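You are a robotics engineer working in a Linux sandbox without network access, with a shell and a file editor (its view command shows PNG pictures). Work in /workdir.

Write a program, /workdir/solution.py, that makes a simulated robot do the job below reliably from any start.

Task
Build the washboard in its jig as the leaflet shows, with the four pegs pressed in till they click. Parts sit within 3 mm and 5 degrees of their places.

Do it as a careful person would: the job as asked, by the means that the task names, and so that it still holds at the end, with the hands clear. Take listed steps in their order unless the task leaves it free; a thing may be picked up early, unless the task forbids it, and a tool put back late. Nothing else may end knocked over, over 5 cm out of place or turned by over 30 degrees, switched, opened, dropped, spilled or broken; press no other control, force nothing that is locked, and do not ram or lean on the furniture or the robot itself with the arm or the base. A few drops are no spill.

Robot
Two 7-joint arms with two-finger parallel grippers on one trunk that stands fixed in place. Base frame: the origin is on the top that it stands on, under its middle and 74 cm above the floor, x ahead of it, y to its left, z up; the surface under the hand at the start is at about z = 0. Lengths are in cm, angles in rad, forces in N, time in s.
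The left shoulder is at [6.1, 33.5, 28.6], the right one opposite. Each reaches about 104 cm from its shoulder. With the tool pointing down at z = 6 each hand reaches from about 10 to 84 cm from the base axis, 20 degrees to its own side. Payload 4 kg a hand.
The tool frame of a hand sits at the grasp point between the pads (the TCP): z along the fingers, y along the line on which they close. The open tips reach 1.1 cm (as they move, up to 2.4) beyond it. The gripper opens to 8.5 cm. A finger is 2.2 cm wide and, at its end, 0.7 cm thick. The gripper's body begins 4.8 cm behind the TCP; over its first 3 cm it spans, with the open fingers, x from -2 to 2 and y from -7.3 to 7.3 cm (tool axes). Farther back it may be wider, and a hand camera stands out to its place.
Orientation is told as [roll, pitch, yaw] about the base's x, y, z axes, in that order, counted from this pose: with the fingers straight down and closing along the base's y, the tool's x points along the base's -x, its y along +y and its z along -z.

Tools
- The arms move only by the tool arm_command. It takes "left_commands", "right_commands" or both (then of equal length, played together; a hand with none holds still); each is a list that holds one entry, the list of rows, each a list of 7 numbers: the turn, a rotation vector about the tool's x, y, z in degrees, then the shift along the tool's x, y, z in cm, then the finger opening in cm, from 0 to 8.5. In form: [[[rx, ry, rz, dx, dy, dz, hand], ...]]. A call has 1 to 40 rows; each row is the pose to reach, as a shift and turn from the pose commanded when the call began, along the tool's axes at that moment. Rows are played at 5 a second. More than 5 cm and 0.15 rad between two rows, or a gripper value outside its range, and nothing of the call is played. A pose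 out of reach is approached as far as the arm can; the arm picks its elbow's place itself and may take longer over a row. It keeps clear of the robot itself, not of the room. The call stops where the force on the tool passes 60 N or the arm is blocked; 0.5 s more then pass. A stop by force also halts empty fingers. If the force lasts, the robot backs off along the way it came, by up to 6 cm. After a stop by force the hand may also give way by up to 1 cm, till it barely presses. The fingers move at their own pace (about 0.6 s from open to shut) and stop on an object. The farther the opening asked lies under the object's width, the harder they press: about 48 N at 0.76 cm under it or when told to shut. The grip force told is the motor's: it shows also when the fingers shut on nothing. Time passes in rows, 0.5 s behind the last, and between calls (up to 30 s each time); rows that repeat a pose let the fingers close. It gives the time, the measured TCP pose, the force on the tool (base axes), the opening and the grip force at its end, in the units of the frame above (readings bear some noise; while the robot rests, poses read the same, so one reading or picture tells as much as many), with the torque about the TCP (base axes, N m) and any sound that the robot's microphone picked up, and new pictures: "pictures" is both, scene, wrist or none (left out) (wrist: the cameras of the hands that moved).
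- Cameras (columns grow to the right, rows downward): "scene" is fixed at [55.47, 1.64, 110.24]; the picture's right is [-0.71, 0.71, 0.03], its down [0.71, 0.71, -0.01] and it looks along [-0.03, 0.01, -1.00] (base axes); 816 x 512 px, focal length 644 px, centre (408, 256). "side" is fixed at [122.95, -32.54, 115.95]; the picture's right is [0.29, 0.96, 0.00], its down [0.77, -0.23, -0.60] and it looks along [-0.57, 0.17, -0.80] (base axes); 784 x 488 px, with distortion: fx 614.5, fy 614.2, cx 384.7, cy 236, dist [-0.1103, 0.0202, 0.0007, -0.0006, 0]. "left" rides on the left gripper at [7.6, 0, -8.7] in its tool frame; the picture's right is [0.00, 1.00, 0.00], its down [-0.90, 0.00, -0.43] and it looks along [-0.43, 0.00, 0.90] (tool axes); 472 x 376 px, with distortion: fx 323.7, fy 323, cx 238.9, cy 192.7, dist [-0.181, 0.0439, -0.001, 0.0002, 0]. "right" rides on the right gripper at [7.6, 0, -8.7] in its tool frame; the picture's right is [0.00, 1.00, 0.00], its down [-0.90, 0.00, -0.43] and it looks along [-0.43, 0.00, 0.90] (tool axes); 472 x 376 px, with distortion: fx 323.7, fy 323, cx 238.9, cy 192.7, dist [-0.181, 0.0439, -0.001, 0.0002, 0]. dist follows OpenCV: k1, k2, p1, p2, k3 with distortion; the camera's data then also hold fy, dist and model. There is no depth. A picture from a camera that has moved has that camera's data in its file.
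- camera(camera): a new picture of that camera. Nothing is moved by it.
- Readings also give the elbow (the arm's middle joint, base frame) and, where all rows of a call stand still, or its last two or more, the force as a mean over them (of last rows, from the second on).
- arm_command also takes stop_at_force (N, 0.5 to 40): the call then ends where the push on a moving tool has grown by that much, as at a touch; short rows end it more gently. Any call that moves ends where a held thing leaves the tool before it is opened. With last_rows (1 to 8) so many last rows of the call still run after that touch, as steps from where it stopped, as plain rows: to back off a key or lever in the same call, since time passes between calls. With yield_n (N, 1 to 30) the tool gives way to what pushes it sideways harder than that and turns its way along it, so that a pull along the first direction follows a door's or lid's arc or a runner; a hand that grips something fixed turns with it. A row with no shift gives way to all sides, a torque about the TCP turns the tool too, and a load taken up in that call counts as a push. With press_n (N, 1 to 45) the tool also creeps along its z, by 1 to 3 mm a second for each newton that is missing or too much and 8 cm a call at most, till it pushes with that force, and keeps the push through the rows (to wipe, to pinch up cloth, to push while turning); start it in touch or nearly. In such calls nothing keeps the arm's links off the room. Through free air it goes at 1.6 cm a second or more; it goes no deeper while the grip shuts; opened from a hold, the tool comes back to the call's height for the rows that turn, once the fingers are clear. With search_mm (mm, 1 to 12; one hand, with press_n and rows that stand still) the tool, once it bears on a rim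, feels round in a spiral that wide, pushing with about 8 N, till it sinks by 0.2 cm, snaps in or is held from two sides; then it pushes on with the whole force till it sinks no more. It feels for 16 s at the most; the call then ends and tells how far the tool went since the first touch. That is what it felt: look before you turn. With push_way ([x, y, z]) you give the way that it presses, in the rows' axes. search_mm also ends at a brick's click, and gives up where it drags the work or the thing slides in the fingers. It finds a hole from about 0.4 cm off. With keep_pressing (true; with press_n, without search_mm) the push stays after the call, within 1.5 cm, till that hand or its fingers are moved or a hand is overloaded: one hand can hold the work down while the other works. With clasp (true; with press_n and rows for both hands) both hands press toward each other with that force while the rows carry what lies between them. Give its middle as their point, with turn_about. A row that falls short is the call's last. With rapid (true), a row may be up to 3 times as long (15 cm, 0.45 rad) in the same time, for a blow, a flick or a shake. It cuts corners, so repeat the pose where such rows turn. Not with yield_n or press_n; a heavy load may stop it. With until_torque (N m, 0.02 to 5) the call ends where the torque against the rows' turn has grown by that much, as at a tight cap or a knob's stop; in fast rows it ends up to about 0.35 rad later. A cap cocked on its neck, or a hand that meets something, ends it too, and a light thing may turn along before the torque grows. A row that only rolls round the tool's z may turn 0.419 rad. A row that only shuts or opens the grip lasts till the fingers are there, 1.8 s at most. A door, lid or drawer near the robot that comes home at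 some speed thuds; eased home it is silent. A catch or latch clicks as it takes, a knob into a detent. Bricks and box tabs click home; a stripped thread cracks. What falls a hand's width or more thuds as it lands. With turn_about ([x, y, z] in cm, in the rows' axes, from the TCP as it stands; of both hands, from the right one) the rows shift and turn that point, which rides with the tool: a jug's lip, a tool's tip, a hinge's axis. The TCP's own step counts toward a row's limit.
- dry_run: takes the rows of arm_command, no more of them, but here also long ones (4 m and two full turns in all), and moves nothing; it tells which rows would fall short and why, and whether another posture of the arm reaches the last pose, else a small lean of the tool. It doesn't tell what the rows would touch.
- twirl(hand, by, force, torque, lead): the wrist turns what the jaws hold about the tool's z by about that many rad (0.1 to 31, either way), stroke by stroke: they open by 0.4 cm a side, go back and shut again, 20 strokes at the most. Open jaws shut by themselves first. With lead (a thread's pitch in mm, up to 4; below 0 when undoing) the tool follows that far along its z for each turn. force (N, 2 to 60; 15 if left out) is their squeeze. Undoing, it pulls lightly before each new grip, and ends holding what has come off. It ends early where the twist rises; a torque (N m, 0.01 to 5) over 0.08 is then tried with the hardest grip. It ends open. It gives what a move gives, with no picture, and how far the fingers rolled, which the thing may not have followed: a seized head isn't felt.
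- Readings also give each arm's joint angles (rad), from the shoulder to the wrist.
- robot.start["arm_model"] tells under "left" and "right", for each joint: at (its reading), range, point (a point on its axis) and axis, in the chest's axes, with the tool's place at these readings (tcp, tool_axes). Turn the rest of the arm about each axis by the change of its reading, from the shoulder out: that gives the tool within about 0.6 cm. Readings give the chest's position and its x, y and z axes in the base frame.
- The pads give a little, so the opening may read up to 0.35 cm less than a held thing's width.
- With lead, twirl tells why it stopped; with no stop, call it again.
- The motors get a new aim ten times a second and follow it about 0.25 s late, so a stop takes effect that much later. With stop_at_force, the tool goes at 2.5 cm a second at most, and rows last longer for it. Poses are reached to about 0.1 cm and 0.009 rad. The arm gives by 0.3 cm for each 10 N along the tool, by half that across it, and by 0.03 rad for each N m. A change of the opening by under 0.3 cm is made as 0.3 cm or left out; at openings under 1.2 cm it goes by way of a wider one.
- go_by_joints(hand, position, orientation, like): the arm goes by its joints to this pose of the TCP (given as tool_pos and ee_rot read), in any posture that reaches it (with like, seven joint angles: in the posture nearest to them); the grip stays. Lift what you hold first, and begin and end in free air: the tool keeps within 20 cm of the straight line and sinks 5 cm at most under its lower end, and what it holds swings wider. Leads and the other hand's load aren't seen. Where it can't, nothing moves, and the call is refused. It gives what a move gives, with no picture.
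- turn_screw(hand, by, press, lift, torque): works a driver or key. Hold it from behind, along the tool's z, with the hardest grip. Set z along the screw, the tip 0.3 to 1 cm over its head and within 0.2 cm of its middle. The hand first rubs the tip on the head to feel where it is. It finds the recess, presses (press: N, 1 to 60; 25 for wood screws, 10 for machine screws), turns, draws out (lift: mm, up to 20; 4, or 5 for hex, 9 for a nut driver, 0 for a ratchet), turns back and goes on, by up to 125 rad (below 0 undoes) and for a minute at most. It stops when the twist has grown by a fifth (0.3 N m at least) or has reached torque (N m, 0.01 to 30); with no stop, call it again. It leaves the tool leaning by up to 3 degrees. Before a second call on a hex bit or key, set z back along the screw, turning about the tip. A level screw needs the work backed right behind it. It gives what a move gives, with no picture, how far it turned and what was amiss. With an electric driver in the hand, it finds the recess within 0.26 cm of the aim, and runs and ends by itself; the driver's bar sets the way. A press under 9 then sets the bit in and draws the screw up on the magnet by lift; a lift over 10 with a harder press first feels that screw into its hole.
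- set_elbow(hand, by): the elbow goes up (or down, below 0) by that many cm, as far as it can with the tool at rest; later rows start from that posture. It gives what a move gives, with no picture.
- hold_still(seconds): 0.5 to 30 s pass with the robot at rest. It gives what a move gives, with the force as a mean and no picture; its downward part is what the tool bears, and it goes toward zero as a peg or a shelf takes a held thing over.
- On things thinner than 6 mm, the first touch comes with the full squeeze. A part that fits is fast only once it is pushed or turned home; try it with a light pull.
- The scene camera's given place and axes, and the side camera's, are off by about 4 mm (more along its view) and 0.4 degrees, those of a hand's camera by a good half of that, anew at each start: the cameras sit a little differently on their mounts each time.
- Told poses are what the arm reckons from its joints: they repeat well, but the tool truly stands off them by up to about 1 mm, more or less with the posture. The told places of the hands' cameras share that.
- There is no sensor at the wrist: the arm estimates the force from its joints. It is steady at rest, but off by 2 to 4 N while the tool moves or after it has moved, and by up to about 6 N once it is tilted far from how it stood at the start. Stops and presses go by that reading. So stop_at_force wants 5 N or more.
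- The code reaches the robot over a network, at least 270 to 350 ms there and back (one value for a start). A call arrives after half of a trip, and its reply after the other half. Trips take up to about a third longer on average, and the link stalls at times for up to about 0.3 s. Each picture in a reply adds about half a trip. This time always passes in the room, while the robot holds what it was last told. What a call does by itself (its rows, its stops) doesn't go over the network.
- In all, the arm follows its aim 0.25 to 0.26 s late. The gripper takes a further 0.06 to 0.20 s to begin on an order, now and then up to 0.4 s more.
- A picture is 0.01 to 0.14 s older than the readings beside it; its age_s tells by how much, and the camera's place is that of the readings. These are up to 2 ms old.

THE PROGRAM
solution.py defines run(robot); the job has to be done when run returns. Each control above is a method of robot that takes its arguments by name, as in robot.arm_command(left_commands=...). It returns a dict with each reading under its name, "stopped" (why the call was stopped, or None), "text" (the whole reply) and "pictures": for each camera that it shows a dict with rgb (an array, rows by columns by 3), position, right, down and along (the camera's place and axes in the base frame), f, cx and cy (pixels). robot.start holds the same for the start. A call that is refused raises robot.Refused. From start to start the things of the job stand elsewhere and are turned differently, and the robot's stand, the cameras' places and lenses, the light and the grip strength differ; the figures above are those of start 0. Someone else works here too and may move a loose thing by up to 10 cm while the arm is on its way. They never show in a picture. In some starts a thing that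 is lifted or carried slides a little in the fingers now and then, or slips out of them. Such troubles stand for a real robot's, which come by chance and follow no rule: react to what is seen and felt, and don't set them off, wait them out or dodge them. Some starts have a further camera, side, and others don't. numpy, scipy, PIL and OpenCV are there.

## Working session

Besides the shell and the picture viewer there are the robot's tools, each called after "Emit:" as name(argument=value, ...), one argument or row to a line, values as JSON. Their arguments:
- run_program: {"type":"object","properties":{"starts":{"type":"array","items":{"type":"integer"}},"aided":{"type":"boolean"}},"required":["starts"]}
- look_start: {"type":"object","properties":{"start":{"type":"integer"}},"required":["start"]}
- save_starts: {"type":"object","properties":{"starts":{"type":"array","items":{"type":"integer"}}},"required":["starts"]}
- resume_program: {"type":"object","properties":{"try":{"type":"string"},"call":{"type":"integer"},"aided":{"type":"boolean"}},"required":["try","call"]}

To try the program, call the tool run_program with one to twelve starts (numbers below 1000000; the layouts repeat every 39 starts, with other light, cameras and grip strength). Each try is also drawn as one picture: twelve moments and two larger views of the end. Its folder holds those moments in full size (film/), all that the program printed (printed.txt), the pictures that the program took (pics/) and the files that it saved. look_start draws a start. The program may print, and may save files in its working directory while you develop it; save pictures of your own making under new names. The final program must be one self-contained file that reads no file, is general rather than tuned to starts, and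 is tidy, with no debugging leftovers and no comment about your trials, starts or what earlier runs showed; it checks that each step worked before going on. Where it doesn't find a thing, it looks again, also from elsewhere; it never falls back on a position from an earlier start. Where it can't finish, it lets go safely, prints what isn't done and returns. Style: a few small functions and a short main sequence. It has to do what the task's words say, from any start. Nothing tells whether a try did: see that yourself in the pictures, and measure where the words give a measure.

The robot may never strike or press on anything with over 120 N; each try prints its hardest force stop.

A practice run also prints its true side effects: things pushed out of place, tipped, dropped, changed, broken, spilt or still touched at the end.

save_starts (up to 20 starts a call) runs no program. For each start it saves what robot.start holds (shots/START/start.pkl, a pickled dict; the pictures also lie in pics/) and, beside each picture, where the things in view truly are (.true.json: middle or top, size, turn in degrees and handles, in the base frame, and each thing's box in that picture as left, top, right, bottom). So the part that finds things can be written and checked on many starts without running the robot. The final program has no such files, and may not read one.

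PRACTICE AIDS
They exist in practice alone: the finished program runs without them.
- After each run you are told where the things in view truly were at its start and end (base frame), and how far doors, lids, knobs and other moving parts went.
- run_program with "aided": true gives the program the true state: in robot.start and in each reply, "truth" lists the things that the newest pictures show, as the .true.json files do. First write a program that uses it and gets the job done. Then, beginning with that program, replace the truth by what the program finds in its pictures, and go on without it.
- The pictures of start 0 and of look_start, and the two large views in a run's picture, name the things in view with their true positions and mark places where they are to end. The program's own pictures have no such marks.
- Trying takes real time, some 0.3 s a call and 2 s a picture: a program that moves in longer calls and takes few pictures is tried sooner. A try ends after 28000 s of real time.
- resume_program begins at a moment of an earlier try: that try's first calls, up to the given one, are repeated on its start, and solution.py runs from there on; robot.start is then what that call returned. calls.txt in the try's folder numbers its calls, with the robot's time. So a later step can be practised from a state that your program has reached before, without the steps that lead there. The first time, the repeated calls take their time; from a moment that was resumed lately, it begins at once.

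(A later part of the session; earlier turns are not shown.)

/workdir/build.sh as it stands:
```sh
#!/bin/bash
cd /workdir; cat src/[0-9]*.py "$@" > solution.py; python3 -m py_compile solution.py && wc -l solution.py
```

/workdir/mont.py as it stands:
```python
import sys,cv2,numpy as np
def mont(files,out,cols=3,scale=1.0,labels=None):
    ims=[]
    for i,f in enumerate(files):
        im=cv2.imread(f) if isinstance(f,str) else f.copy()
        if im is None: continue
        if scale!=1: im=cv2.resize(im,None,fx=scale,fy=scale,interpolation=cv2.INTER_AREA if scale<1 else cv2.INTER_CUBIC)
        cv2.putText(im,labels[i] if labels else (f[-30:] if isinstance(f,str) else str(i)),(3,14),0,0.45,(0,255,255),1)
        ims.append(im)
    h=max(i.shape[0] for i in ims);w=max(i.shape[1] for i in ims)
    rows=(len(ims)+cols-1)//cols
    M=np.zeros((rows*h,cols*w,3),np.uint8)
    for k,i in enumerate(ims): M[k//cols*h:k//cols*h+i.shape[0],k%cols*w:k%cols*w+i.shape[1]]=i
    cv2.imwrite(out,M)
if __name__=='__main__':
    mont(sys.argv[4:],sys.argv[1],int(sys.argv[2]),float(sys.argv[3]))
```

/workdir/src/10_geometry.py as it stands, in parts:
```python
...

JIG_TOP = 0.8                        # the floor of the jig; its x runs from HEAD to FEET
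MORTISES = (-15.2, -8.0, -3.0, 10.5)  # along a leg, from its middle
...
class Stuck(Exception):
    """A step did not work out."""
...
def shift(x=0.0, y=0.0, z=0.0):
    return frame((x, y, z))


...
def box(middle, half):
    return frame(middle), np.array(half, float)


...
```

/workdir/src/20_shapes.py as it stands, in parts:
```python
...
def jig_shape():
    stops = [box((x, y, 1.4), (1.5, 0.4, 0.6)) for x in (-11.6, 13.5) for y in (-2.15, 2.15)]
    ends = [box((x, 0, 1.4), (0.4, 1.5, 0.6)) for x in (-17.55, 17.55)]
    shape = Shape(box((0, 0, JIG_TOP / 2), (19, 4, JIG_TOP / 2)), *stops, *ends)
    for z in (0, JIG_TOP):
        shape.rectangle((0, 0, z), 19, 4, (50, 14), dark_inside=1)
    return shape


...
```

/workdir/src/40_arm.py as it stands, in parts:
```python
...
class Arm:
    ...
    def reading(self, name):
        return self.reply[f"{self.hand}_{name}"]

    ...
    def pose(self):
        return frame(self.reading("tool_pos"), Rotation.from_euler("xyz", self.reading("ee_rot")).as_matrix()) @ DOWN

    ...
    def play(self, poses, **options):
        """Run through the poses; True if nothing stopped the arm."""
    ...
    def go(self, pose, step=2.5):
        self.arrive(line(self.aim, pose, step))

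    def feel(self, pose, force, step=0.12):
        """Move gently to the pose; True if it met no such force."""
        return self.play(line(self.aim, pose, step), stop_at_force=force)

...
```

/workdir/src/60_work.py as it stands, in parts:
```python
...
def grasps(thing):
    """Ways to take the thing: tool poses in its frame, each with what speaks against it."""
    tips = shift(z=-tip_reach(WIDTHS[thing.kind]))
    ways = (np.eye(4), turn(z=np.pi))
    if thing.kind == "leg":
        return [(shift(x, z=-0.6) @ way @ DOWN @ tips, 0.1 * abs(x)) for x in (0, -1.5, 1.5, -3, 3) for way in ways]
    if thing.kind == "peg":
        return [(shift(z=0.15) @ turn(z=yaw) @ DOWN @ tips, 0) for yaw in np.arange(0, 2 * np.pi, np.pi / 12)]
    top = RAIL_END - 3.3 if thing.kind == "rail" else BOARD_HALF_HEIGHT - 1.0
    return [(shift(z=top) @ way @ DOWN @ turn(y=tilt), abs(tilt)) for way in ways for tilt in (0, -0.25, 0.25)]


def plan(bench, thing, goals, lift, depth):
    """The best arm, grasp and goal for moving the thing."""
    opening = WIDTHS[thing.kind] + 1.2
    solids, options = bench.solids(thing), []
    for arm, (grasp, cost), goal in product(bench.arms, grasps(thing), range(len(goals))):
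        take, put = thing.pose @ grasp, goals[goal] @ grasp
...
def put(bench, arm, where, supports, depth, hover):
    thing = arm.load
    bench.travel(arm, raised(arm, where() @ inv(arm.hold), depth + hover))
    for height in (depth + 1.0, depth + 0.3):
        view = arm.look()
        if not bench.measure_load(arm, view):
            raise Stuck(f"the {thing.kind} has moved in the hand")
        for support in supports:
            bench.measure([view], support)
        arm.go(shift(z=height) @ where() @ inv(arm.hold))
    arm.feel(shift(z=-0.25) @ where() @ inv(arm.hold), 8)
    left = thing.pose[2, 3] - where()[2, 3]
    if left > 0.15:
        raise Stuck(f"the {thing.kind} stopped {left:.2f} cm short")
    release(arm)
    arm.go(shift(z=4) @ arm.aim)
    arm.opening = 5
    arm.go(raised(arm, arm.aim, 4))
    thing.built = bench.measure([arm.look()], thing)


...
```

```bash
cd /workdir && cat runs/010_start12/printed.txt | cut -c1-260 && ls runs/010_start12 runs/010_start12/pics | head -80; cat vis0.py
```

```text
  t1 l n3 [45.96 1.47 39.96 | lean 0.0 0.0 yaw 0.0] err[-0.01 0.02 0.04|0.0 0.0 0.0] F[0.9, -0.6, 0.4] gap 8.51/0 q3=-0.1 q7=2.5  
  t3 r n4 [36.87 -50.68 39.97 | lean 0.0 0.0 yaw 0.0] err[0.03 -0.03 0.03|0.1 0.0 0.0] F[0.1, -1.2, -0.3] gap 8.51/0 q3=0.6 q7=-2.6  
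[-0.204, 0.089, 0.047, 1.464, -0.003, 1.585, 1.817] [[-0.23  0.08  0.    1.48  0.    1.58  1.8 ]] 6.2
[-0.145, 0.082, 0.117, 1.477, -0.01, 1.583, 1.831] [[-0.23  0.08 -0.    1.48 -0.    1.58  1.8 ]] 19.8
  t27 l n29 [51.89 -3.16 22.01 | lean -0.2 0.1 yaw 14.7] err[0.15 -0.13 -0.01|0.1 0.2 0.1] F[0.8, -0.6, 1.0] gap 8.51/0 q3=-0.4 q7=2.1  
  t32 l n15 [51.91 -3.03 22.01 | lean -0.2 0.1 yaw 97.3] err[0.02 0.09 -0.01|-0.1 0.2 0.1] F[0.1, 0.1, -0.3] gap 8.51/0 q3=-0.1 q7=0.8  
  t36 l n14 [51.91 -3.06 22.04 | lean -0.0 -0.1 yaw 177.4] err[-0.09 0.06 -0.04|-0.0 0.1 0.2] F[1.0, -0.8, -0.5] gap 8.51/0 q3=0.2 q7=-0.5  
  t40 l n15 [51.91 -3.00 21.97 | lean -0.0 -0.1 yaw -99.9] err[-0.02 -0.09 0.03|-0.1 -0.0 0.0] F[1.0, 0.1, -0.2] gap 8.51/0 q3=0.6 q7=-1.8  
mount [0.08 0.03 -0.48 | 0.1 -0.0 0.0] [ 1.49 -0.09  0.56] [ 0.02  0.02  0.07  0.    0.05  0.   -0.03  0.01 -0.01  0.   -0.04  0.01] [0.91 0.88 0.9  0.88 0.92 0.9  1.   0.7  0.89 0.75 0.99 0.91 0.92 0.94 1.   1.   1.   1.  ]
  t49 l n33 [40.40 41.37 40.09 | lean 0.2 0.1 yaw 89.9] err[0.06 -0.09 -0.09|-0.1 -0.2 0.1] F[1.6, -0.7, 0.4] gap 8.51/0 q3=0.4 q7=1.9  
  t56 r n27 [51.89 -2.92 21.97 | lean -0.2 0.1 yaw -19.9] err[0.13 0.04 0.03|0.2 -0.0 -0.1] F[-0.4, -1.0, -0.5] gap 8.51/0 q3=-0.4 q7=2.0  
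  t60 r n15 [51.93 -2.97 22.02 | lean 0.2 0.4 yaw -102.4] err[0.01 -0.07 -0.02|0.4 0.1 -0.2] F[-0.5, -0.7, 0.6] gap 8.51/0 q3=-0.1 q7=0.8  
  t64 r n14 [51.96 -3.04 21.94 | lean 0.2 -0.2 yaw 177.3] err[-0.04 0.04 0.06|0.2 0.2 -0.0] F[0.4, -0.9, 1.8] gap 8.51/0 q3=0.3 q7=-0.5  
  t69 r n15 [51.96 -2.98 21.98 | lean -0.2 0.0 yaw 94.8] err[-0.02 0.04 0.02|-0.1 0.2 -0.2] F[1.3, -2.7, -0.4] gap 8.51/0 q3=0.6 q7=-1.8  
mount [-0.35 0.15 0.11 | -0.2 0.1 0.2] [-3.85  1.84  2.89] [-0.04  0.05  0.06  0.01  0.04  0.06 -0.02  0.01 -0.04  0.05 -0.04  0.01] [0.87 0.81 0.86 0.82 0.88 0.81 1.   0.59 0.86 0.62 0.92 0.9  0.88 0.91 0.94 0.95 0.97 0.94]
  t78 r n34 [39.91 -41.53 40.07 | lean 0.0 0.0 yaw -90.0] err[0.01 -0.06 -0.07|0.0 0.0 0.0] F[-0.1, -1.7, -0.3] gap 8.51/0 q3=0.4 q7=1.9  
  t87 l n33 [58.89 -0.64 10.46 | lean 0.2 0.2 yaw 89.9] err[0.04 0.01 -0.00|-0.2 -0.2 0.1] F[0.6, -0.2, 0.5] gap 5.72/0 q3=0.2 q7=1.1  
    fit#1 leg views [9] sup 0.75 -> [58.88 -0.65 1.74 | 0.1 -0.1 90.5] delta [-0.05 0.02 -0.06 | 0.0 -0.1 0.5]
  t89 l n3 [58.95 -0.68 6.90 | lean 0.2 0.0 yaw 90.4] err[0.03 -0.07 -0.00|0.0 -0.1 0.1] F[0.7, -0.9, 0.7] gap 4.44/0 q3=0.2 q7=1.1  
  t91 l n9 [58.91 -0.63 3.38 | lean 0.1 0.0 yaw 90.4] err[-0.02 -0.03 0.02|0.0 -0.0 0.1] F[0.8, 0.5, 2.0] gap 4.44/0 q3=0.2 q7=1.1 {'stop_at_force': 10} 
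  t93 l n3 [58.92 -0.63 3.43 | lean 0.1 0.0 yaw 90.4] err[-0.02 -0.04 -0.03|0.0 -0.0 0.1] F[0.9, 0.0, 2.1] gap 3.19/36 q3=0.2 q7=1.1  
  t94 l n3 [58.87 -0.66 5.43 | lean 0.1 0.0 yaw 90.4] err[0.01 0.01 -0.03|0.0 -0.0 0.1] F[0.6, -0.8, -1.2] gap 3.19/36 q3=0.2 q7=1.1  
  t97 l n10 [45.98 -2.96 8.66 | lean -0.1 0.1 yaw 90.0] err[-0.02 0.02 0.03|-0.1 0.1 -0.1] F[1.4, 0.3, -1.3] gap 3.19/36 q3=0.2 q7=1.0  
    fit#2 leg INHAND views [10] sup 0.79 -> [45.96 -2.99 6.95 | 0.1 0.2 90.1] delta [-0.08 -0.01 0.03 | -0.1 0.1 0.0]
    fit#3 jig views [10] sup 0.68 -> [46.00 -3.00 0.11 | -0.0 0.0 90.0] delta [0.00 0.00 0.11 | -0.0 0.0 0.0]
  t99 l n3 [46.03 -3.06 5.86 | lean 0.2 -0.3 yaw 90.0] err[0.00 -0.04 -0.04|0.2 -0.1 -0.0] F[0.7, 0.1, 0.1] gap 3.19/36 q3=0.2 q7=1.0  
    fit#4 leg INHAND views [11] sup 1.00 -> [46.01 -3.09 4.16 | 0.2 -0.2 90.1] delta [0.00 -0.00 -0.01 | -0.1 -0.0 -0.0]
    fit#5 jig views [11] sup 0.90 -> [45.96 -3.00 0.10 | 0.0 -0.0 90.1] delta [-0.00 0.03 -0.01 | 0.0 -0.0 0.1]
  t101 l n2 [45.94 -3.06 5.12 | lean -0.2 -0.3 yaw 90.0] err[0.00 0.02 -0.01|0.0 0.3 0.0] F[0.6, -1.4, -0.1] gap 3.19/35 q3=0.2 q7=1.0  
  t104 l n15 [45.94 -3.06 4.02 | lean -0.3 -0.3 yaw 90.0] err[0.00 0.01 -0.66|0.0 0.3 0.0] F[0.8, 0.3, -0.7] gap 3.19/36 q3=0.2 q7=1.0 {'stop_at_force': 8} stopped in row 13 (left hand): the force on the tool changed by as much as was asked; the commanded pose
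STUCK the leg stopped 0.41 cm short
runs/010_start12:
calls.txt
film
film.png
fits.pkl
pics
printed.txt
solution.py
view009.pkl
view010.pkl
view011.pkl

runs/010_start12/pics:
000_left.json
000_left.png
000_right.json
000_right.png
000_scene.json
000_scene.png
000_side.json
000_side.png
010_left.json
010_left.png
013_left.json
013_left.png
015_left.json
015_left.png
018_left.json
018_left.png
025_right.json
025_right.png
028_right.json
028_right.png
030_right.json
030_right.png
033_right.json
033_right.png
040_left.json
040_left.png
048_left.json
048_left.png
050_left.json
050_left.png
import numpy as np,cv2,pickle
from scipy.spatial.transform import Rotation as Rot
np.set_printoptions(precision=3,suppress=True,linewidth=160)
def frame(p=(0,0,0),R=np.eye(3)):
    T=np.eye(4);T[:3,:3]=R;T[:3,3]=p;return T
def twist(v): return frame(v[:3],Rot.from_rotvec(v[3:]).as_matrix())
def flat(x,y,z,yaw): return twist(np.array([x,y,z,0,0,np.radians(yaw)]))
def apply(T,P): return np.asarray(P)@T[:3,:3].T+T[:3,3]
inv=np.linalg.inv
class View:
    def __init__(s,pic,mount=np.zeros(6)):
        s.rgb=pic['rgb'].astype(np.float32)
        s.told=frame(pic['position'],Rot.from_matrix(np.array([pic['right'],pic['down'],pic['along']]).T).as_matrix())
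        s.T=s.told@twist(mount)
        s.f=np.array([pic['f'],pic.get('fy',pic['f'])]);s.c=np.array([pic['cx'],pic['cy']]);s.dist=np.array(pic.get('dist',np.zeros(5)),float)
    def lens(s,Q):
        x,y=Q[...,0]/Q[...,2],Q[...,1]/Q[...,2];r=x*x+y*y;k1,k2,p1,p2,k3=s.dist
        g=1+r*(k1+r*(k2+r*k3))
        return np.stack([x*g+2*p1*x*y+p2*(r+2*x*x),y*g+p1*(r+2*y*y)+2*p2*x*y],-1)*s.f+s.c
    def px(s,P): return s.lens(apply(inv(s.T),P))
    def ray(s,uv):
        K=np.array([[s.f[0],0,s.c[0]],[0,s.f[1],s.c[1]],[0,0,1]])
        q=cv2.undistortPointsIter(np.array(uv,float).reshape(-1,1,2),K,s.dist,None,None,(3,30,1e-8)).reshape(-1,2)
        d=np.c_[q,np.ones(len(q))]@s.T[:3,:3].T
        return d/np.linalg.norm(d,axis=1)[:,None]
    def hit(s,uv,z):
        d=s.ray(uv);return s.T[:3,3]+d*((z-s.T[2,3])/d[:,2])[:,None]
    def ortho(s,T,w,h,res):
        x,y=np.meshgrid(np.arange(-w/2,w/2+1e-6,1/res),np.arange(h/2,-h/2-1e-6,-1/res))
        uv=s.px(apply(T,np.stack([x,y,0*x],-1))).astype(np.float32)
        return cv2.remap(s.rgb,uv[...,0],uv[...,1],cv2.INTER_CUBIC)
def bgr(im): return np.clip(im,0,255).astype(np.uint8)[:,:,::-1].copy()
def grid(im,w,h,res,step=1):
    im=bgr(im)
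    for x in range(-int(w/2),int(w/2)+1,step):
        u=int(round((x+w/2)*res));cv2.line(im,(u,0),(u,8),(0,255,255),1);cv2.putText(im,str(x),(u-6,20),0,.35,(0,255,255),1)
        for y in range(-int(h/2),int(h/2)+1,step): cv2.circle(im,(u,int(round((h/2-y)*res))),1,(255,255,0),-1)
    return im
class Shape:
    def __init__(s): s.pts=np.zeros((0,3));s.tan=np.zeros((0,3));s.dark=np.zeros((0,3));s.solids=[]
    def line(s,a,b,n,dark=(0,0,0)):
        a,b=np.array(a,float),np.array(b,float)
        k=((np.arange(n)+1)/(n+1))[:,None]
        s.pts=np.r_[s.pts,a+k*(b-a)];s.tan=np.r_[s.tan,np.tile((b-a)/np.linalg.norm(b-a),(n,1))];s.dark=np.r_[s.dark,np.tile(dark,(n,1))]
    def rect(s,c,hx,hy,nx,ny,dark=0):
        c=np.array(c,float)
        for g in (-1,1):
            s.line(c+[-hx,g*hy,0],c+[hx,g*hy,0],nx,(0,-g*dark,0));s.line(c+[g*hx,-hy,0],c+[g*hx,hy,0],ny,(-g*dark,0,0))
    def circle(s,c,r,n,dark=0):
        a=np.arange(n)*2*np.pi/n;e=np.c_[np.cos(a),np.sin(a),0*a]
        s.pts=np.r_[s.pts,c+r*e];s.tan=np.r_[s.tan,np.cross([0,0,1],e)];s.dark=np.r_[s.dark,-dark*e]
    def solid(s,c,h): s.solids.append((np.array(c,float),np.array(h,float)))
def hidden(eye,P,solids):
    out=np.zeros(len(P),bool);d=P-eye;d=np.where(np.abs(d)<1e-9,1e-9,d)
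    for c,h in solids:
        a,b=(c-h+.01-eye)/d,(c+h-.01-eye)/d
        t0,t1=np.minimum(a,b).max(1),np.maximum(a,b).min(1)
        out|=(t0<t1)&(t0<1)&(t1>0)
    return out
CAM=frame([7.6,0,-8.7],np.array([[0,1,0],[-.9025,0,-.4307],[-.4307,0,.9025]]).T)
def finger_solids(g):
    tip=2.4-1.3*(g/8.5)**2
    return [(np.array([0,k*y,z]),np.array(h)) for k in (-1,1) for y,z,h in ((g/2+.5,tip-2.4,(1.2,.55,2.5)),(g/2+2.3,tip-6,(2.,2.3,2.7)))]
def edges(view,shape,T,reach,gap=None):
    Q=apply(T,shape.pts);uv=view.lens(Q);h,w=view.rgb.shape[:2]
    ok=(Q[:,2]>2)&(np.hypot(Q[:,0],Q[:,1])<1.2*Q[:,2])&(uv>3).all(1)&(uv<[w-4,h-4]).all(1)&~hidden(inv(T)[:3,3],shape.pts,shape.solids)
    if gap is not None: ok&=~hidden(CAM[:3,3],apply(CAM,Q),finger_solids(gap))
    i=np.flatnonzero(ok)
    if not len(i): return i,np.zeros((0,2)),np.zeros((0,2)),np.zeros(0)
    uv=uv[i];t=view.lens(apply(T,shape.pts[i]+.01*shape.tan[i]))-uv;t/=np.linalg.norm(t,axis=1)[:,None]+1e-12
    n=t[:,::-1]*[1,-1]
    side=np.sign(((view.lens(apply(T,shape.pts[i]+.01*shape.dark[i]))-uv)*n).sum(1))
    o=np.arange(-reach-1.5,reach+1.6,.5)
    g=(uv[:,None,None]+o[None,:,None,None]*n[:,None,None]+np.array([-1.5,0,1.5])[None,None,:,None]*t[:,None,None]).astype(np.float32).reshape(len(i),-1,2)
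    if not hasattr(view,'soft'): view.soft=cv2.GaussianBlur(view.rgb,(0,0),.6)
    prof=cv2.remap(view.soft,g[...,0],g[...,1],cv2.INTER_CUBIC,borderMode=cv2.BORDER_REPLICATE).reshape(len(i),len(o),3,3).mean(2)
    d=prof[:,2:]-prof[:,:-2];o=o[1:-1];grey=d.mean(2)
    m=np.sqrt(grey**2+3*((d-grey[...,None])**2).mean(2))
    m=np.where(side[:,None]*grey>0,0,m)
    peak=(m[:,1:-1]>=m[:,2:])&(m[:,1:-1]>m[:,:-2])
    sc=np.sqrt(m[:,1:-1])*peak*np.exp(-.5*(o[1:-1]/reach)**2)
    k=sc.argmax(1)+1;r=np.arange(len(i));a,b,c=m[r,k-1],m[r,k],m[r,k+1]
    off=o[k]+.25*(a-c)/np.minimum(a-2*b+c,-1e-6)*(sc.max(1)>0)
    return i,uv+off[:,None]*n,n,np.clip((b-1.5)/8,0,1)*(sc.max(1)>0)
def align(sight,spread,reaches=(8,4,2,2),x=None):
    spread=np.array(spread,float);x=np.zeros(len(spread)) if x is None else np.array(x,float)
    for reach in reaches:
        M=[edges(v,sh,T,reach,g) for v,sh,T,g in sight(x)];w=np.concatenate([m[3] for m in M])
        def res(x): return np.concatenate([((v.lens(apply(T,sh.pts[i]))-uv)*n).sum(1) for (v,sh,T,g),(i,uv,n,_) in zip(sight(x),M)])
        r=res(x);J=np.array([(res(x+1e-3*spread*e)-r)/1e-3 for e in np.eye(len(x))]).T
        d=np.zeros(len(x))
        for sc in np.geomspace(reach/2,max(.3,reach/8),8):
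            W=w/(1+((r+J@d)/sc)**2)**2/.5**2
            H=J.T@(W[:,None]*J)+np.eye(len(x))
            d=-np.linalg.solve(H,J.T@(W*r)+x/spread)
        x=x+d*spread;r=r+J@d
    good=(np.abs(r)<.7)&(w>.2)
    return x,dict(n=len(r),frac=round(good.mean(),2) if len(r) else 0,rms=round(r[good].std(),3) if good.any() else 9,sd=np.sqrt(np.diag(inv(H)))*spread,r=r,w=w,M=M)
def draw(v,items,z=3):
    im=cv2.resize(bgr(v.rgb),None,fx=z,fy=z,interpolation=cv2.INTER_CUBIC)
    for sh,T,g in items:
        i,uv,n,w=edges(v,sh,T,2,g);p=v.lens(apply(T,sh.pts[i]))
        for a,b,c in zip(p,uv,w):
            cv2.circle(im,tuple(((a+.5)*z*16-8).astype(int)),20,(0,255,0) if np.linalg.norm(a-b)<.7 and c>.2 else (255,0,255),-1,cv2.LINE_AA,4)
    return im
def leg_shape(m=(-15.2,-8,-3,10.5),a=.675,b=.775):
    s=Shape();s.rect([0,0,1],17,1.6,40,5)
    for x in m: s.rect([x,0,1],a,b,4,4,1)
    s.solid([0,0,0],[17,1.6,1]);return s
def jig_shape(h=.8):
    s=Shape();s.rect([0,0,h],19,4,40,10,1);s.rect([0,0,0],19,4,40,10,1);s.solid([0,0,h/2],[19,4,h/2]);return s
def rail_shape(body=6.5,top=8.4,hx=1.2,hy=1.2,gw=.38,hole=.31,tx=.6,ty=.7):
    s=Shape()
    for kx in (-1,1):
        for ky in (-1,1):
            s.line([kx*hx,ky*hy,-body],[kx*hx,ky*hy,body],16);s.line([kx*hx,ky*gw,-body],[kx*hx,ky*gw,body],16,(0,-ky,0))
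            for kz in (-1,1):
                s.line([kx*hx,ky*gw,kz*body],[kx*hx,ky*hy,kz*body],3);s.line([kx*tx,ky*ty,kz*body],[kx*tx,ky*ty,kz*top],4)
            s.line([-hx,ky*hy,kx*body],[hx,ky*hy,kx*body],6)
        s.solid([0,kx*(hy+gw)/2,0],[hx,(hy-gw)/2,body]);s.circle([0,0,kx*top],hole,12,1)
    s.solid([0,0,0],[tx,ty,top]);return s
```

View /workdir/start0/pics/000_scene.png

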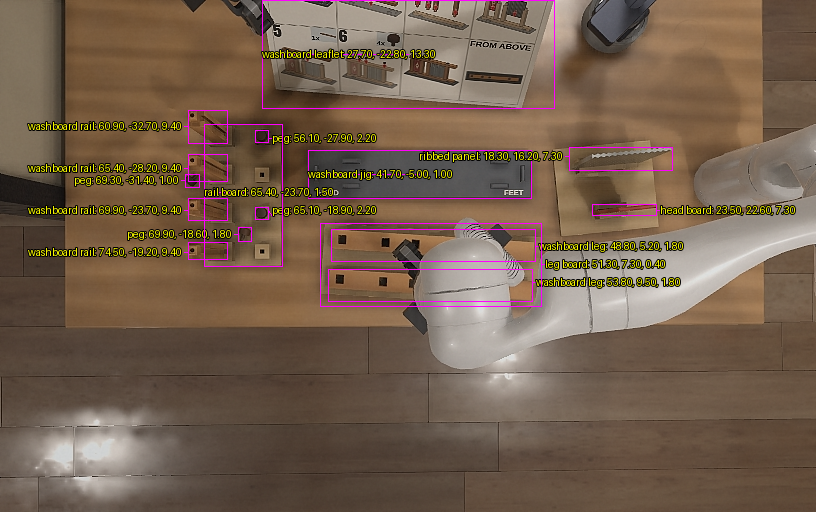

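View /workdir/start0/pics/000_side.png

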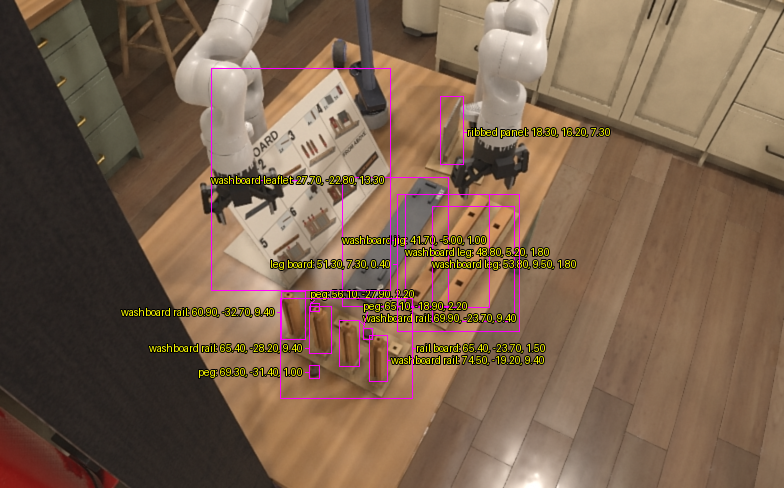

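```bash
cd /workdir && ls runs/010_start12/film; tail -5 runs/010_start12/calls.txt | cut -c1-400; python3 mont.py v/a.png 2 1.6 runs/010_start12/pics/048_left.png runs/010_start12/pics/050_left.png runs/010_start12/pics/013_left.png runs/010_start12/pics/028_right.png
```

```text
00_0s.png
01_6s.png
02_25s.png
03_32s.png
04_40s.png
05_55s.png
06_60s.png
07_75s.png
08_84s.png
09_91s.png
10_104s.png
11_104s.png
35 97.6 s camera
36 99.2 s arm_command
37 99.5 s camera
38 100.9 s arm_command
39 104.3 s arm_command
```

View /workdir/v/a.png

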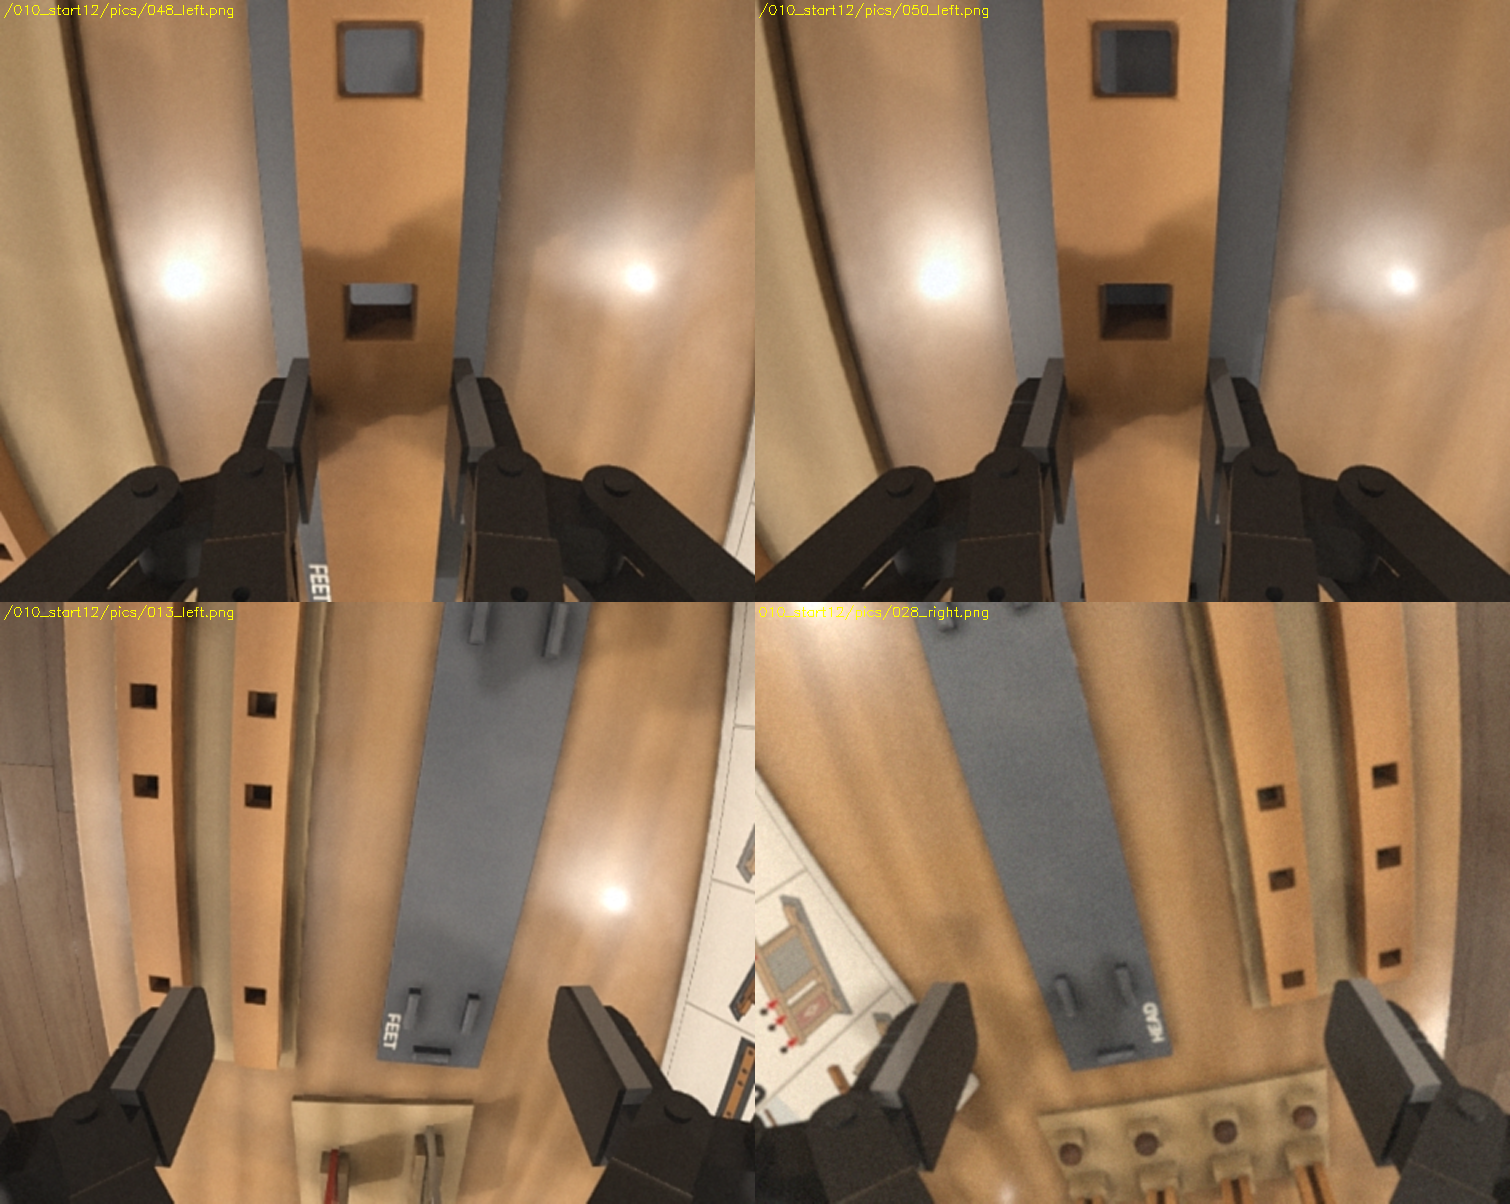

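```bash
cd /workdir && cat > dev/probe1.py <<'EOF'
def run(robot):
    print(robot.start['text'])
    def row(dx,dy,dz,n=3,**k):
        r=robot.arm_command(left_commands=[[[0,0,0,dx,dy,dz,0]]*n],**k)
        print(r['left_tool_pos'],r['left_ee_rot'],r['left_contact_force'],r['left_ft_torque'],r['stopped'],[l for l in r['text'].split('\n') if 'mean' in l or 'sound' in l])
        return r
    for i in range(10): row(0,0,0.1)
    r=robot.arm_command(left_commands=[[[0,0,0,0,0,0,4.5]]*3]);print(r['text'])
EOF
./build.sh dev/probe1.py
```

```text
735 solution.py
```

Emit:
resume_program(
  try="010_start12",
  call=39,
  aided=true,
)

```text
start 12: the program ran to its end; ended at 121 s after 11 calls; force stops 0; side effects: none; picture: runs/011_start12/film.png
truly, at the start (base frame, cm): washboard jig middle [46.0, -3.0, 1.0], turned 90.0 degrees; washboard leg middle [65.5, -0.6, 1.8], turned 90.0 degrees; washboard leg middle [58.9, -0.6, 1.8], turned 90.0 degrees; washboard rail middle [59.1, -36.2, 9.4], turned 90.0 degrees; washboard rail middle [52.7, -36.2, 9.4], turned 90.0 degrees; washboard rail middle [46.3, -36.2, 9.4], turned 90.0 degrees; washboard rail middle [39.9, -36.2, 9.4], turned 90.0 degrees; head board middle [52.3, 29.6, 7.3], turned 95.0 degrees; ribbed panel middle [44.1, 28.9, 7.3], turned 95.0 degrees; peg middle [59.1, -29.4, 2.2], turned 90.0 degrees; peg middle [52.7, -29.4, 2.2], turned 90.0 degrees; peg middle [46.3, -29.4, 2.2], turned 90.0 degrees; peg middle [39.9, -29.4, 2.2], turned 90.0 degrees; washboard leaflet middle [20.3, -3.7, 13.3], turned 102.0 degrees; rail board middle [49.5, -33.0, 1.5], turned 90.0 degrees; leg board middle [62.2, -0.6, 0.4], turned 90.0 degrees
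truly, at the end (base frame, cm): washboard jig middle [46.0, -3.0, 1.0], turned 90.0 degrees; washboard leg middle [65.5, -0.6, 1.8], turned 90.0 degrees; washboard leg middle [46.0, -3.1, 2.0], turned 90.0 degrees; washboard rail middle [59.1, -36.2, 9.4], turned 90.0 degrees; washboard rail middle [52.7, -36.2, 9.4], turned 90.0 degrees; washboard rail middle [46.3, -36.2, 9.4], turned 90.0 degrees; washboard rail middle [39.9, -36.2, 9.4], turned 90.0 degrees; head board middle [52.3, 29.6, 7.3], turned 95.0 degrees; ribbed panel middle [44.1, 28.9, 7.3], turned 95.0 degrees; peg middle [59.1, -29.4, 2.2], turned 90.0 degrees; peg middle [52.7, -29.4, 2.2], turned 90.0 degrees; peg middle [46.3, -29.4, 2.2], turned 90.0 degrees; peg middle [39.9, -29.4, 2.2], turned 90.0 degrees; leg board middle [62.2, -0.6, 0.4], turned 90.0 degrees; washboard leaflet middle [20.3, -3.7, 13.3], turned 102.0 degrees; rail board middle [49.5, -33.0, 1.5], turned 90.0 degrees
 [-0.7, -0.3, -0.5] [0.17, -0.14, 0.01] None ['left_mean force: [-0.61, -0.14, -0.52]', 'right_mean force: [-0.02, -1.38, -0.44]']
[45.97, -3.06, 3.88] [0.0, -0.002, 1.571] [-0.7, -0.1, -0.3] [0.15, -0.13, 0.01] None ['left_mean force: [-0.75, -0.11, -0.37]', 'right_mean force: [-0.02, -1.38, -0.44]']
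[45.96, -3.05, 3.85] [-0.003, 0.002, 1.571] [-0.5, -0.2, 0.4] [0.02, -0.2, -0.11] None ['left_mean force: [-0.29, -0.29, -0.03]', 'right_mean force: [-0.01, -1.38, -0.44]']
[45.98, -3.03, 3.73] [-0.004, -0.004, 1.571] [-0.4, -0.7, 0.2] [0.34, -0.19, -0.13] None ['left_mean force: [-0.48, -0.72, 0.28]', 'right_mean force: [-0.01, -1.38, -0.44]']
[46.02, -3.11, 3.66] [-0.004, -0.006, 1.571] [2.0, -0.7, 1.2] [0.49, 0.18, -0.1] None ['left_mean force: [1.79, -0.9, 1.46]', 'right_mean force: [-0.01, -1.37, -0.43]']
[46.02, -3.11, 3.66] [-0.002, -0.004, 1.571] [1.3, 0.0, 4.5] [0.34, 0.23, -0.12] None ['left_mean force: [1.32, -0.39, 4.37]', 'right_mean force: [-0.02, -1.37, -0.42]']
[46.02, -3.1, 3.66] [-0.002, -0.002, 1.571] [0.6, 0.2, 7.4] [0.51, 0.33, 0.05] None ['left_mean force: [0.82, 0.12, 6.07]', 'right_mean force: [-0.02, -1.37, -0.42]']
[46.02, -3.1, 3.66] [-0.002, 0.0, 1.571] [-0.2, 0.5, 7.8] [0.59, 0.1, -0.08] None ['left_mean force: [0.71, 0.55, 6.25]', 'right_mean force: [-0.02, -1.39, -0.41]']
[46.02, -3.1, 3.65] [-0.002, 0.002, 1.571] [-0.6, 1.2, 9.1] [0.56, 0.1, -0.11] None ['left_mean force: [0.12, 1.2, 8.02]', 'right_mean force: [-0.02, -1.39, -0.4]']
[46.02, -3.1, 3.65] [-0.004, 0.003, 1.571] [0.6, 1.3, 8.4] [0.4, 0.33, -0.06] None ['left_mean force: [-0.37, 1.82, 9.76]', 'right_mean force: [-0.04, -1.39, -0.39]']
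time: 120.9
left_tool_pos: [46.02, -3.09, 3.64]
left_ee_rot: [-0.004, 0.003, 1.571]
left_contact_force: [0.7, -1.4, 0.8]
left_mean force: [0.61, -1.33, 0.92]
left_ft_torque: [0.35, -0.02, -0.16]
left_finger_gap: 4.51
left_grasp_force: 0.0
left_joint angles: [0.827, 0.841, 0.166, 1.513, -0.175, 0.798, 0.977]
left_elbow: [27.7, 10.18, 56.49]
right_tool_pos: [39.94, -41.52, 40.05]
right_ee_rot: [-0.002, 0.0, -1.571]
right_contact_force: [0.0, -1.4, -0.4]
right_mean force: [-0.02, -1.4, -0.41]
right_ft_torque: [0.09, 0.07, -0.05]
right_finger_gap: 8.51
right_grasp_force: 0.0
right_joint angles: [0.138, 0.08, 0.433, 1.482, -0.033, 1.588, 1.862]
right_elbow: [9.69, -33.1, 70.49]
left joints allow a turn about the tool's z of: [2.967, -4.712]
chest position: [-0.01, -0.0, 28.58]
chest axes: [[1.0, 0.0, 0.0], [0.0, 1.0, 0.0], [0.0, 0.0, 1.0]]
```

```bash
cd /workdir && python3 - <<'EOF'
import re
p='src/10_geometry.py';s=open(p).read();s=s.replace("JIG_TOP = 0.8 ","JIG_TOP = 1.0 ");open(p,'w').write(s)
p='src/20_shapes.py';s=open(p).read();s=s.replace("box((x, y, 1.4), (1.5, 0.4, 0.6))","box((x, y, 1.5), (1.5, 0.4, 0.5))").replace("box((x, 0, 1.4), (0.4, 1.5, 0.6))","box((x, 0, 1.5), (0.4, 1.5, 0.5))");open(p,'w').write(s)
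p='src/60_work.py';s=open(p).read()
s=s.replace("""    arm.feel(shift(z=-0.25) @ where() @ inv(arm.hold), 8)
    left = thing.pose[2, 3] - where()[2, 3]
    if left > 0.15:
        raise Stuck(f"the {thing.kind} stopped {left:.2f} cm short")
""","""    if thing.kind == "peg":
        for k in range(14):
            arm.play([shift(z=-0.2) @ arm.aim] * 3)
            print("   peg z", thing.pose[2, 3] - where()[2, 3], arm.reply.get(arm.hand + "_mean force"))
            if arm.reading("contact_force")[2] > 45:
                break
        arm.go(shift(z=0.05) @ arm.pose)
    elif not arm.feel(shift(z=-0.1) @ where() @ inv(arm.hold), 15, 0.15 if depth < 5 else 0.3):
        left = thing.pose[2, 3] - where()[2, 3]
        raise Stuck(f"the {thing.kind} stopped {left:.2f} cm short")
""")
open(p,'w').write(s)
EOF
./build.sh dev/log.py dev/aided.py
```

```text
806 solution.py
```

Emit:
run_program(
  starts=[12],
  aided=true,
)

```text
start 12: the program ran to its end; ended at 209 s after 91 calls; force stops 0; side effects: wb rail is still touched; picture: runs/012_start12/film.png
truly, at the start (base frame, cm): washboard jig middle [46.0, -3.0, 1.0], turned 90.0 degrees; washboard leg middle [65.5, -0.6, 1.8], turned 90.0 degrees; washboard leg middle [58.9, -0.6, 1.8], turned 90.0 degrees; washboard rail middle [59.1, -36.2, 9.4], turned 90.0 degrees; washboard rail middle [52.7, -36.2, 9.4], turned 90.0 degrees; washboard rail middle [46.3, -36.2, 9.4], turned 90.0 degrees; washboard rail middle [39.9, -36.2, 9.4], turned 90.0 degrees; head board middle [52.3, 29.6, 7.3], turned 95.0 degrees; ribbed panel middle [44.1, 28.9, 7.3], turned 95.0 degrees; peg middle [59.1, -29.4, 2.2], turned 90.0 degrees; peg middle [52.7, -29.4, 2.2], turned 90.0 degrees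; peg middle [46.3, -29.4, 2.2], turned 90.0 degrees; peg middle [39.9, -29.4, 2.2], turned 90.0 degrees; washboard leaflet middle [20.3, -3.7, 13.3], turned 102.0 degrees; rail board middle [49.5, -33.0, 1.5], turned 90.0 degrees; leg board middle [62.2, -0.6, 0.4], turned 90.0 degrees
truly, at the end (base frame, cm): washboard jig middle [46.0, -3.0, 1.0], turned 90.0 degrees; washboard leg middle [65.5, -0.6, 1.8], turned 90.0 degrees; washboard leg middle [45.9, -3.1, 2.0], turned 90.0 degrees; washboard rail middle [46.0, -18.2, 9.5], turned 90.0 degrees; washboard rail middle [45.9, -11.1, 9.5], turned 91.0 degrees; washboard rail middle [45.9, -6.2, 11.4], turned 90.0 degrees; washboard rail middle [39.9, -36.2, 9.4], turned 90.0 degrees; head board middle [52.3, 29.6, 7.3], turned 95.0 degrees; ribbed panel middle [44.1, 28.9, 7.3], turned 95.0 degrees; peg middle [59.1, -29.4, 2.2], turned 90.0 degrees; peg middle [52.7, -29.4, 2.2], turned 90.0 degrees; peg middle [46.3, -29.4, 2.2], turned 90.0 degrees; peg middle [39.9, -29.4, 2.2], turned 90.0 degrees; leg board middle [62.2, -0.6, 0.4], turned 90.0 degrees; washboard leaflet middle [20.3, -3.7, 13.3], turned 102.0 degrees; rail board middle [49.5, -33.0, 1.5], turned 90.0 degrees
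0 q3=0.8 q7=-1.6  
  t181 r n3 [45.87 -11.01 18.55 | lean -0.5 0.1 yaw 90.9] err[-0.05 0.03 -0.06|0.2 0.1 -0.0] F[-0.2, 0.1, 0.3] gap 3.61/0 q3=0.8 q7=-1.6  
  t182 r n3 [45.86 -11.07 22.53 | lean -0.5 -0.0 yaw 91.0] err[0.03 0.03 -0.02|0.2 0.1 -0.1] F[-0.5, -0.8, 0.9] gap 4.99/0 q3=0.9 q7=-1.7  
    fit#18 rail views [20] sup 0.90 -> [45.86 -11.15 9.52 | -0.0 0.1 91.1] delta [-0.07 0.12 0.01 | 0.0 -0.0 0.5]
  t186 r n14 [46.28 -36.24 23.51 | lean -0.2 0.1 yaw 90.1] err[0.04 0.02 -0.01|-0.1 0.2 -0.1] F[-0.3, -1.1, 1.2] gap 4.99/0 q3=0.9 q7=-1.1  
    fit#19 rail views [21] sup 0.84 -> [46.32 -36.18 9.39 | 0.0 -0.1 90.0] delta [0.02 -0.02 -0.01 | -0.0 -0.0 0.0]
  t188 r n3 [46.35 -36.20 20.43 | lean -0.2 0.1 yaw 90.1] err[0.01 -0.03 0.06|-0.2 0.3 -0.1] F[-2.1, -1.5, -0.1] gap 3.61/0 q3=0.9 q7=-1.1  
  t192 r n15 [46.26 -36.10 14.48 | lean 0.2 -0.0 yaw 89.7] err[-0.09 0.06 0.01|-0.0 -0.1 0.3] F[0.1, -0.5, 0.4] gap 3.61/0 q3=0.8 q7=-1.0 {'stop_at_force': 10} 
  t194 r n3 [46.26 -36.09 14.50 | lean 0.2 0.1 yaw 89.7] err[-0.10 0.06 -0.01|-0.2 -0.1 0.3] F[0.0, -0.6, 0.8] gap 2.40/36 q3=0.8 q7=-1.0  
  t195 r n4 [46.30 -36.14 17.01 | lean 0.2 -0.0 yaw 89.7] err[-0.05 0.02 -0.02|-0.0 -0.1 0.3] F[-1.4, 0.7, 0.1] gap 2.40/36 q3=0.9 q7=-1.0  
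  t202 r n26 [45.95 -5.93 21.68 | lean 0.3 0.3 yaw 90.2] err[-0.03 -0.00 -0.06|0.1 -0.2 0.1] F[0.9, 0.0, 0.1] gap 2.40/36 q3=0.8 q7=-1.8  
    fit#20 rail INHAND views [22] sup 0.70 -> [45.95 -6.05 16.68 | 0.2 -0.4 90.5] delta [-0.02 -0.08 -0.12 | 0.3 -0.1 -0.1]
    fit#21 leg views [22] sup 0.72 -> [45.87 -3.10 2.11 | 0.1 0.2 90.4] delta [-0.04 -0.00 0.01 | -0.0 0.0 -0.2]
  t204 r n3 [45.92 -6.05 17.57 | lean 0.1 0.5 yaw 90.2] err[0.04 -0.06 -0.06|0.1 -0.1 -0.1] F[0.6, -2.2, 2.0] gap 2.40/35 q3=0.8 q7=-1.7  
    fit#22 rail INHAND views [23] sup 0.72 -> [45.88 -6.12 12.63 | 0.9 -0.6 90.5] delta [0.02 -0.00 -0.06 | -0.1 -0.8 -0.0]
    fit#23 leg views [23] sup 0.33 -> [45.90 -3.55 2.14 | 0.1 0.2 90.3] delta [-0.46 -0.03 0.03 | 0.0 0.0 -0.1]
  t206 r n2 [45.82 -6.03 16.77 | lean -0.8 0.5 yaw 89.8] err[0.03 0.03 -0.02|0.0 -0.0 0.3] F[0.1, -1.9, 1.0] gap 2.40/36 q3=0.8 q7=-1.7  
  t209 r n16 [45.93 -5.99 16.49 | lean -0.8 0.5 yaw 89.8] err[0.02 -0.06 -2.04|0.0 -0.0 0.3] F[1.1, -1.6, 0.8] gap 2.40/36 q3=0.8 q7=-1.7 {'stop_at_force': 15} stopped in row 9 (right hand): the force on the tool changed by as much as was asked; the commanded pose now lies on the row's line, as far along as the tool got
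STUCK the rail stopped 1.94 cm short
```

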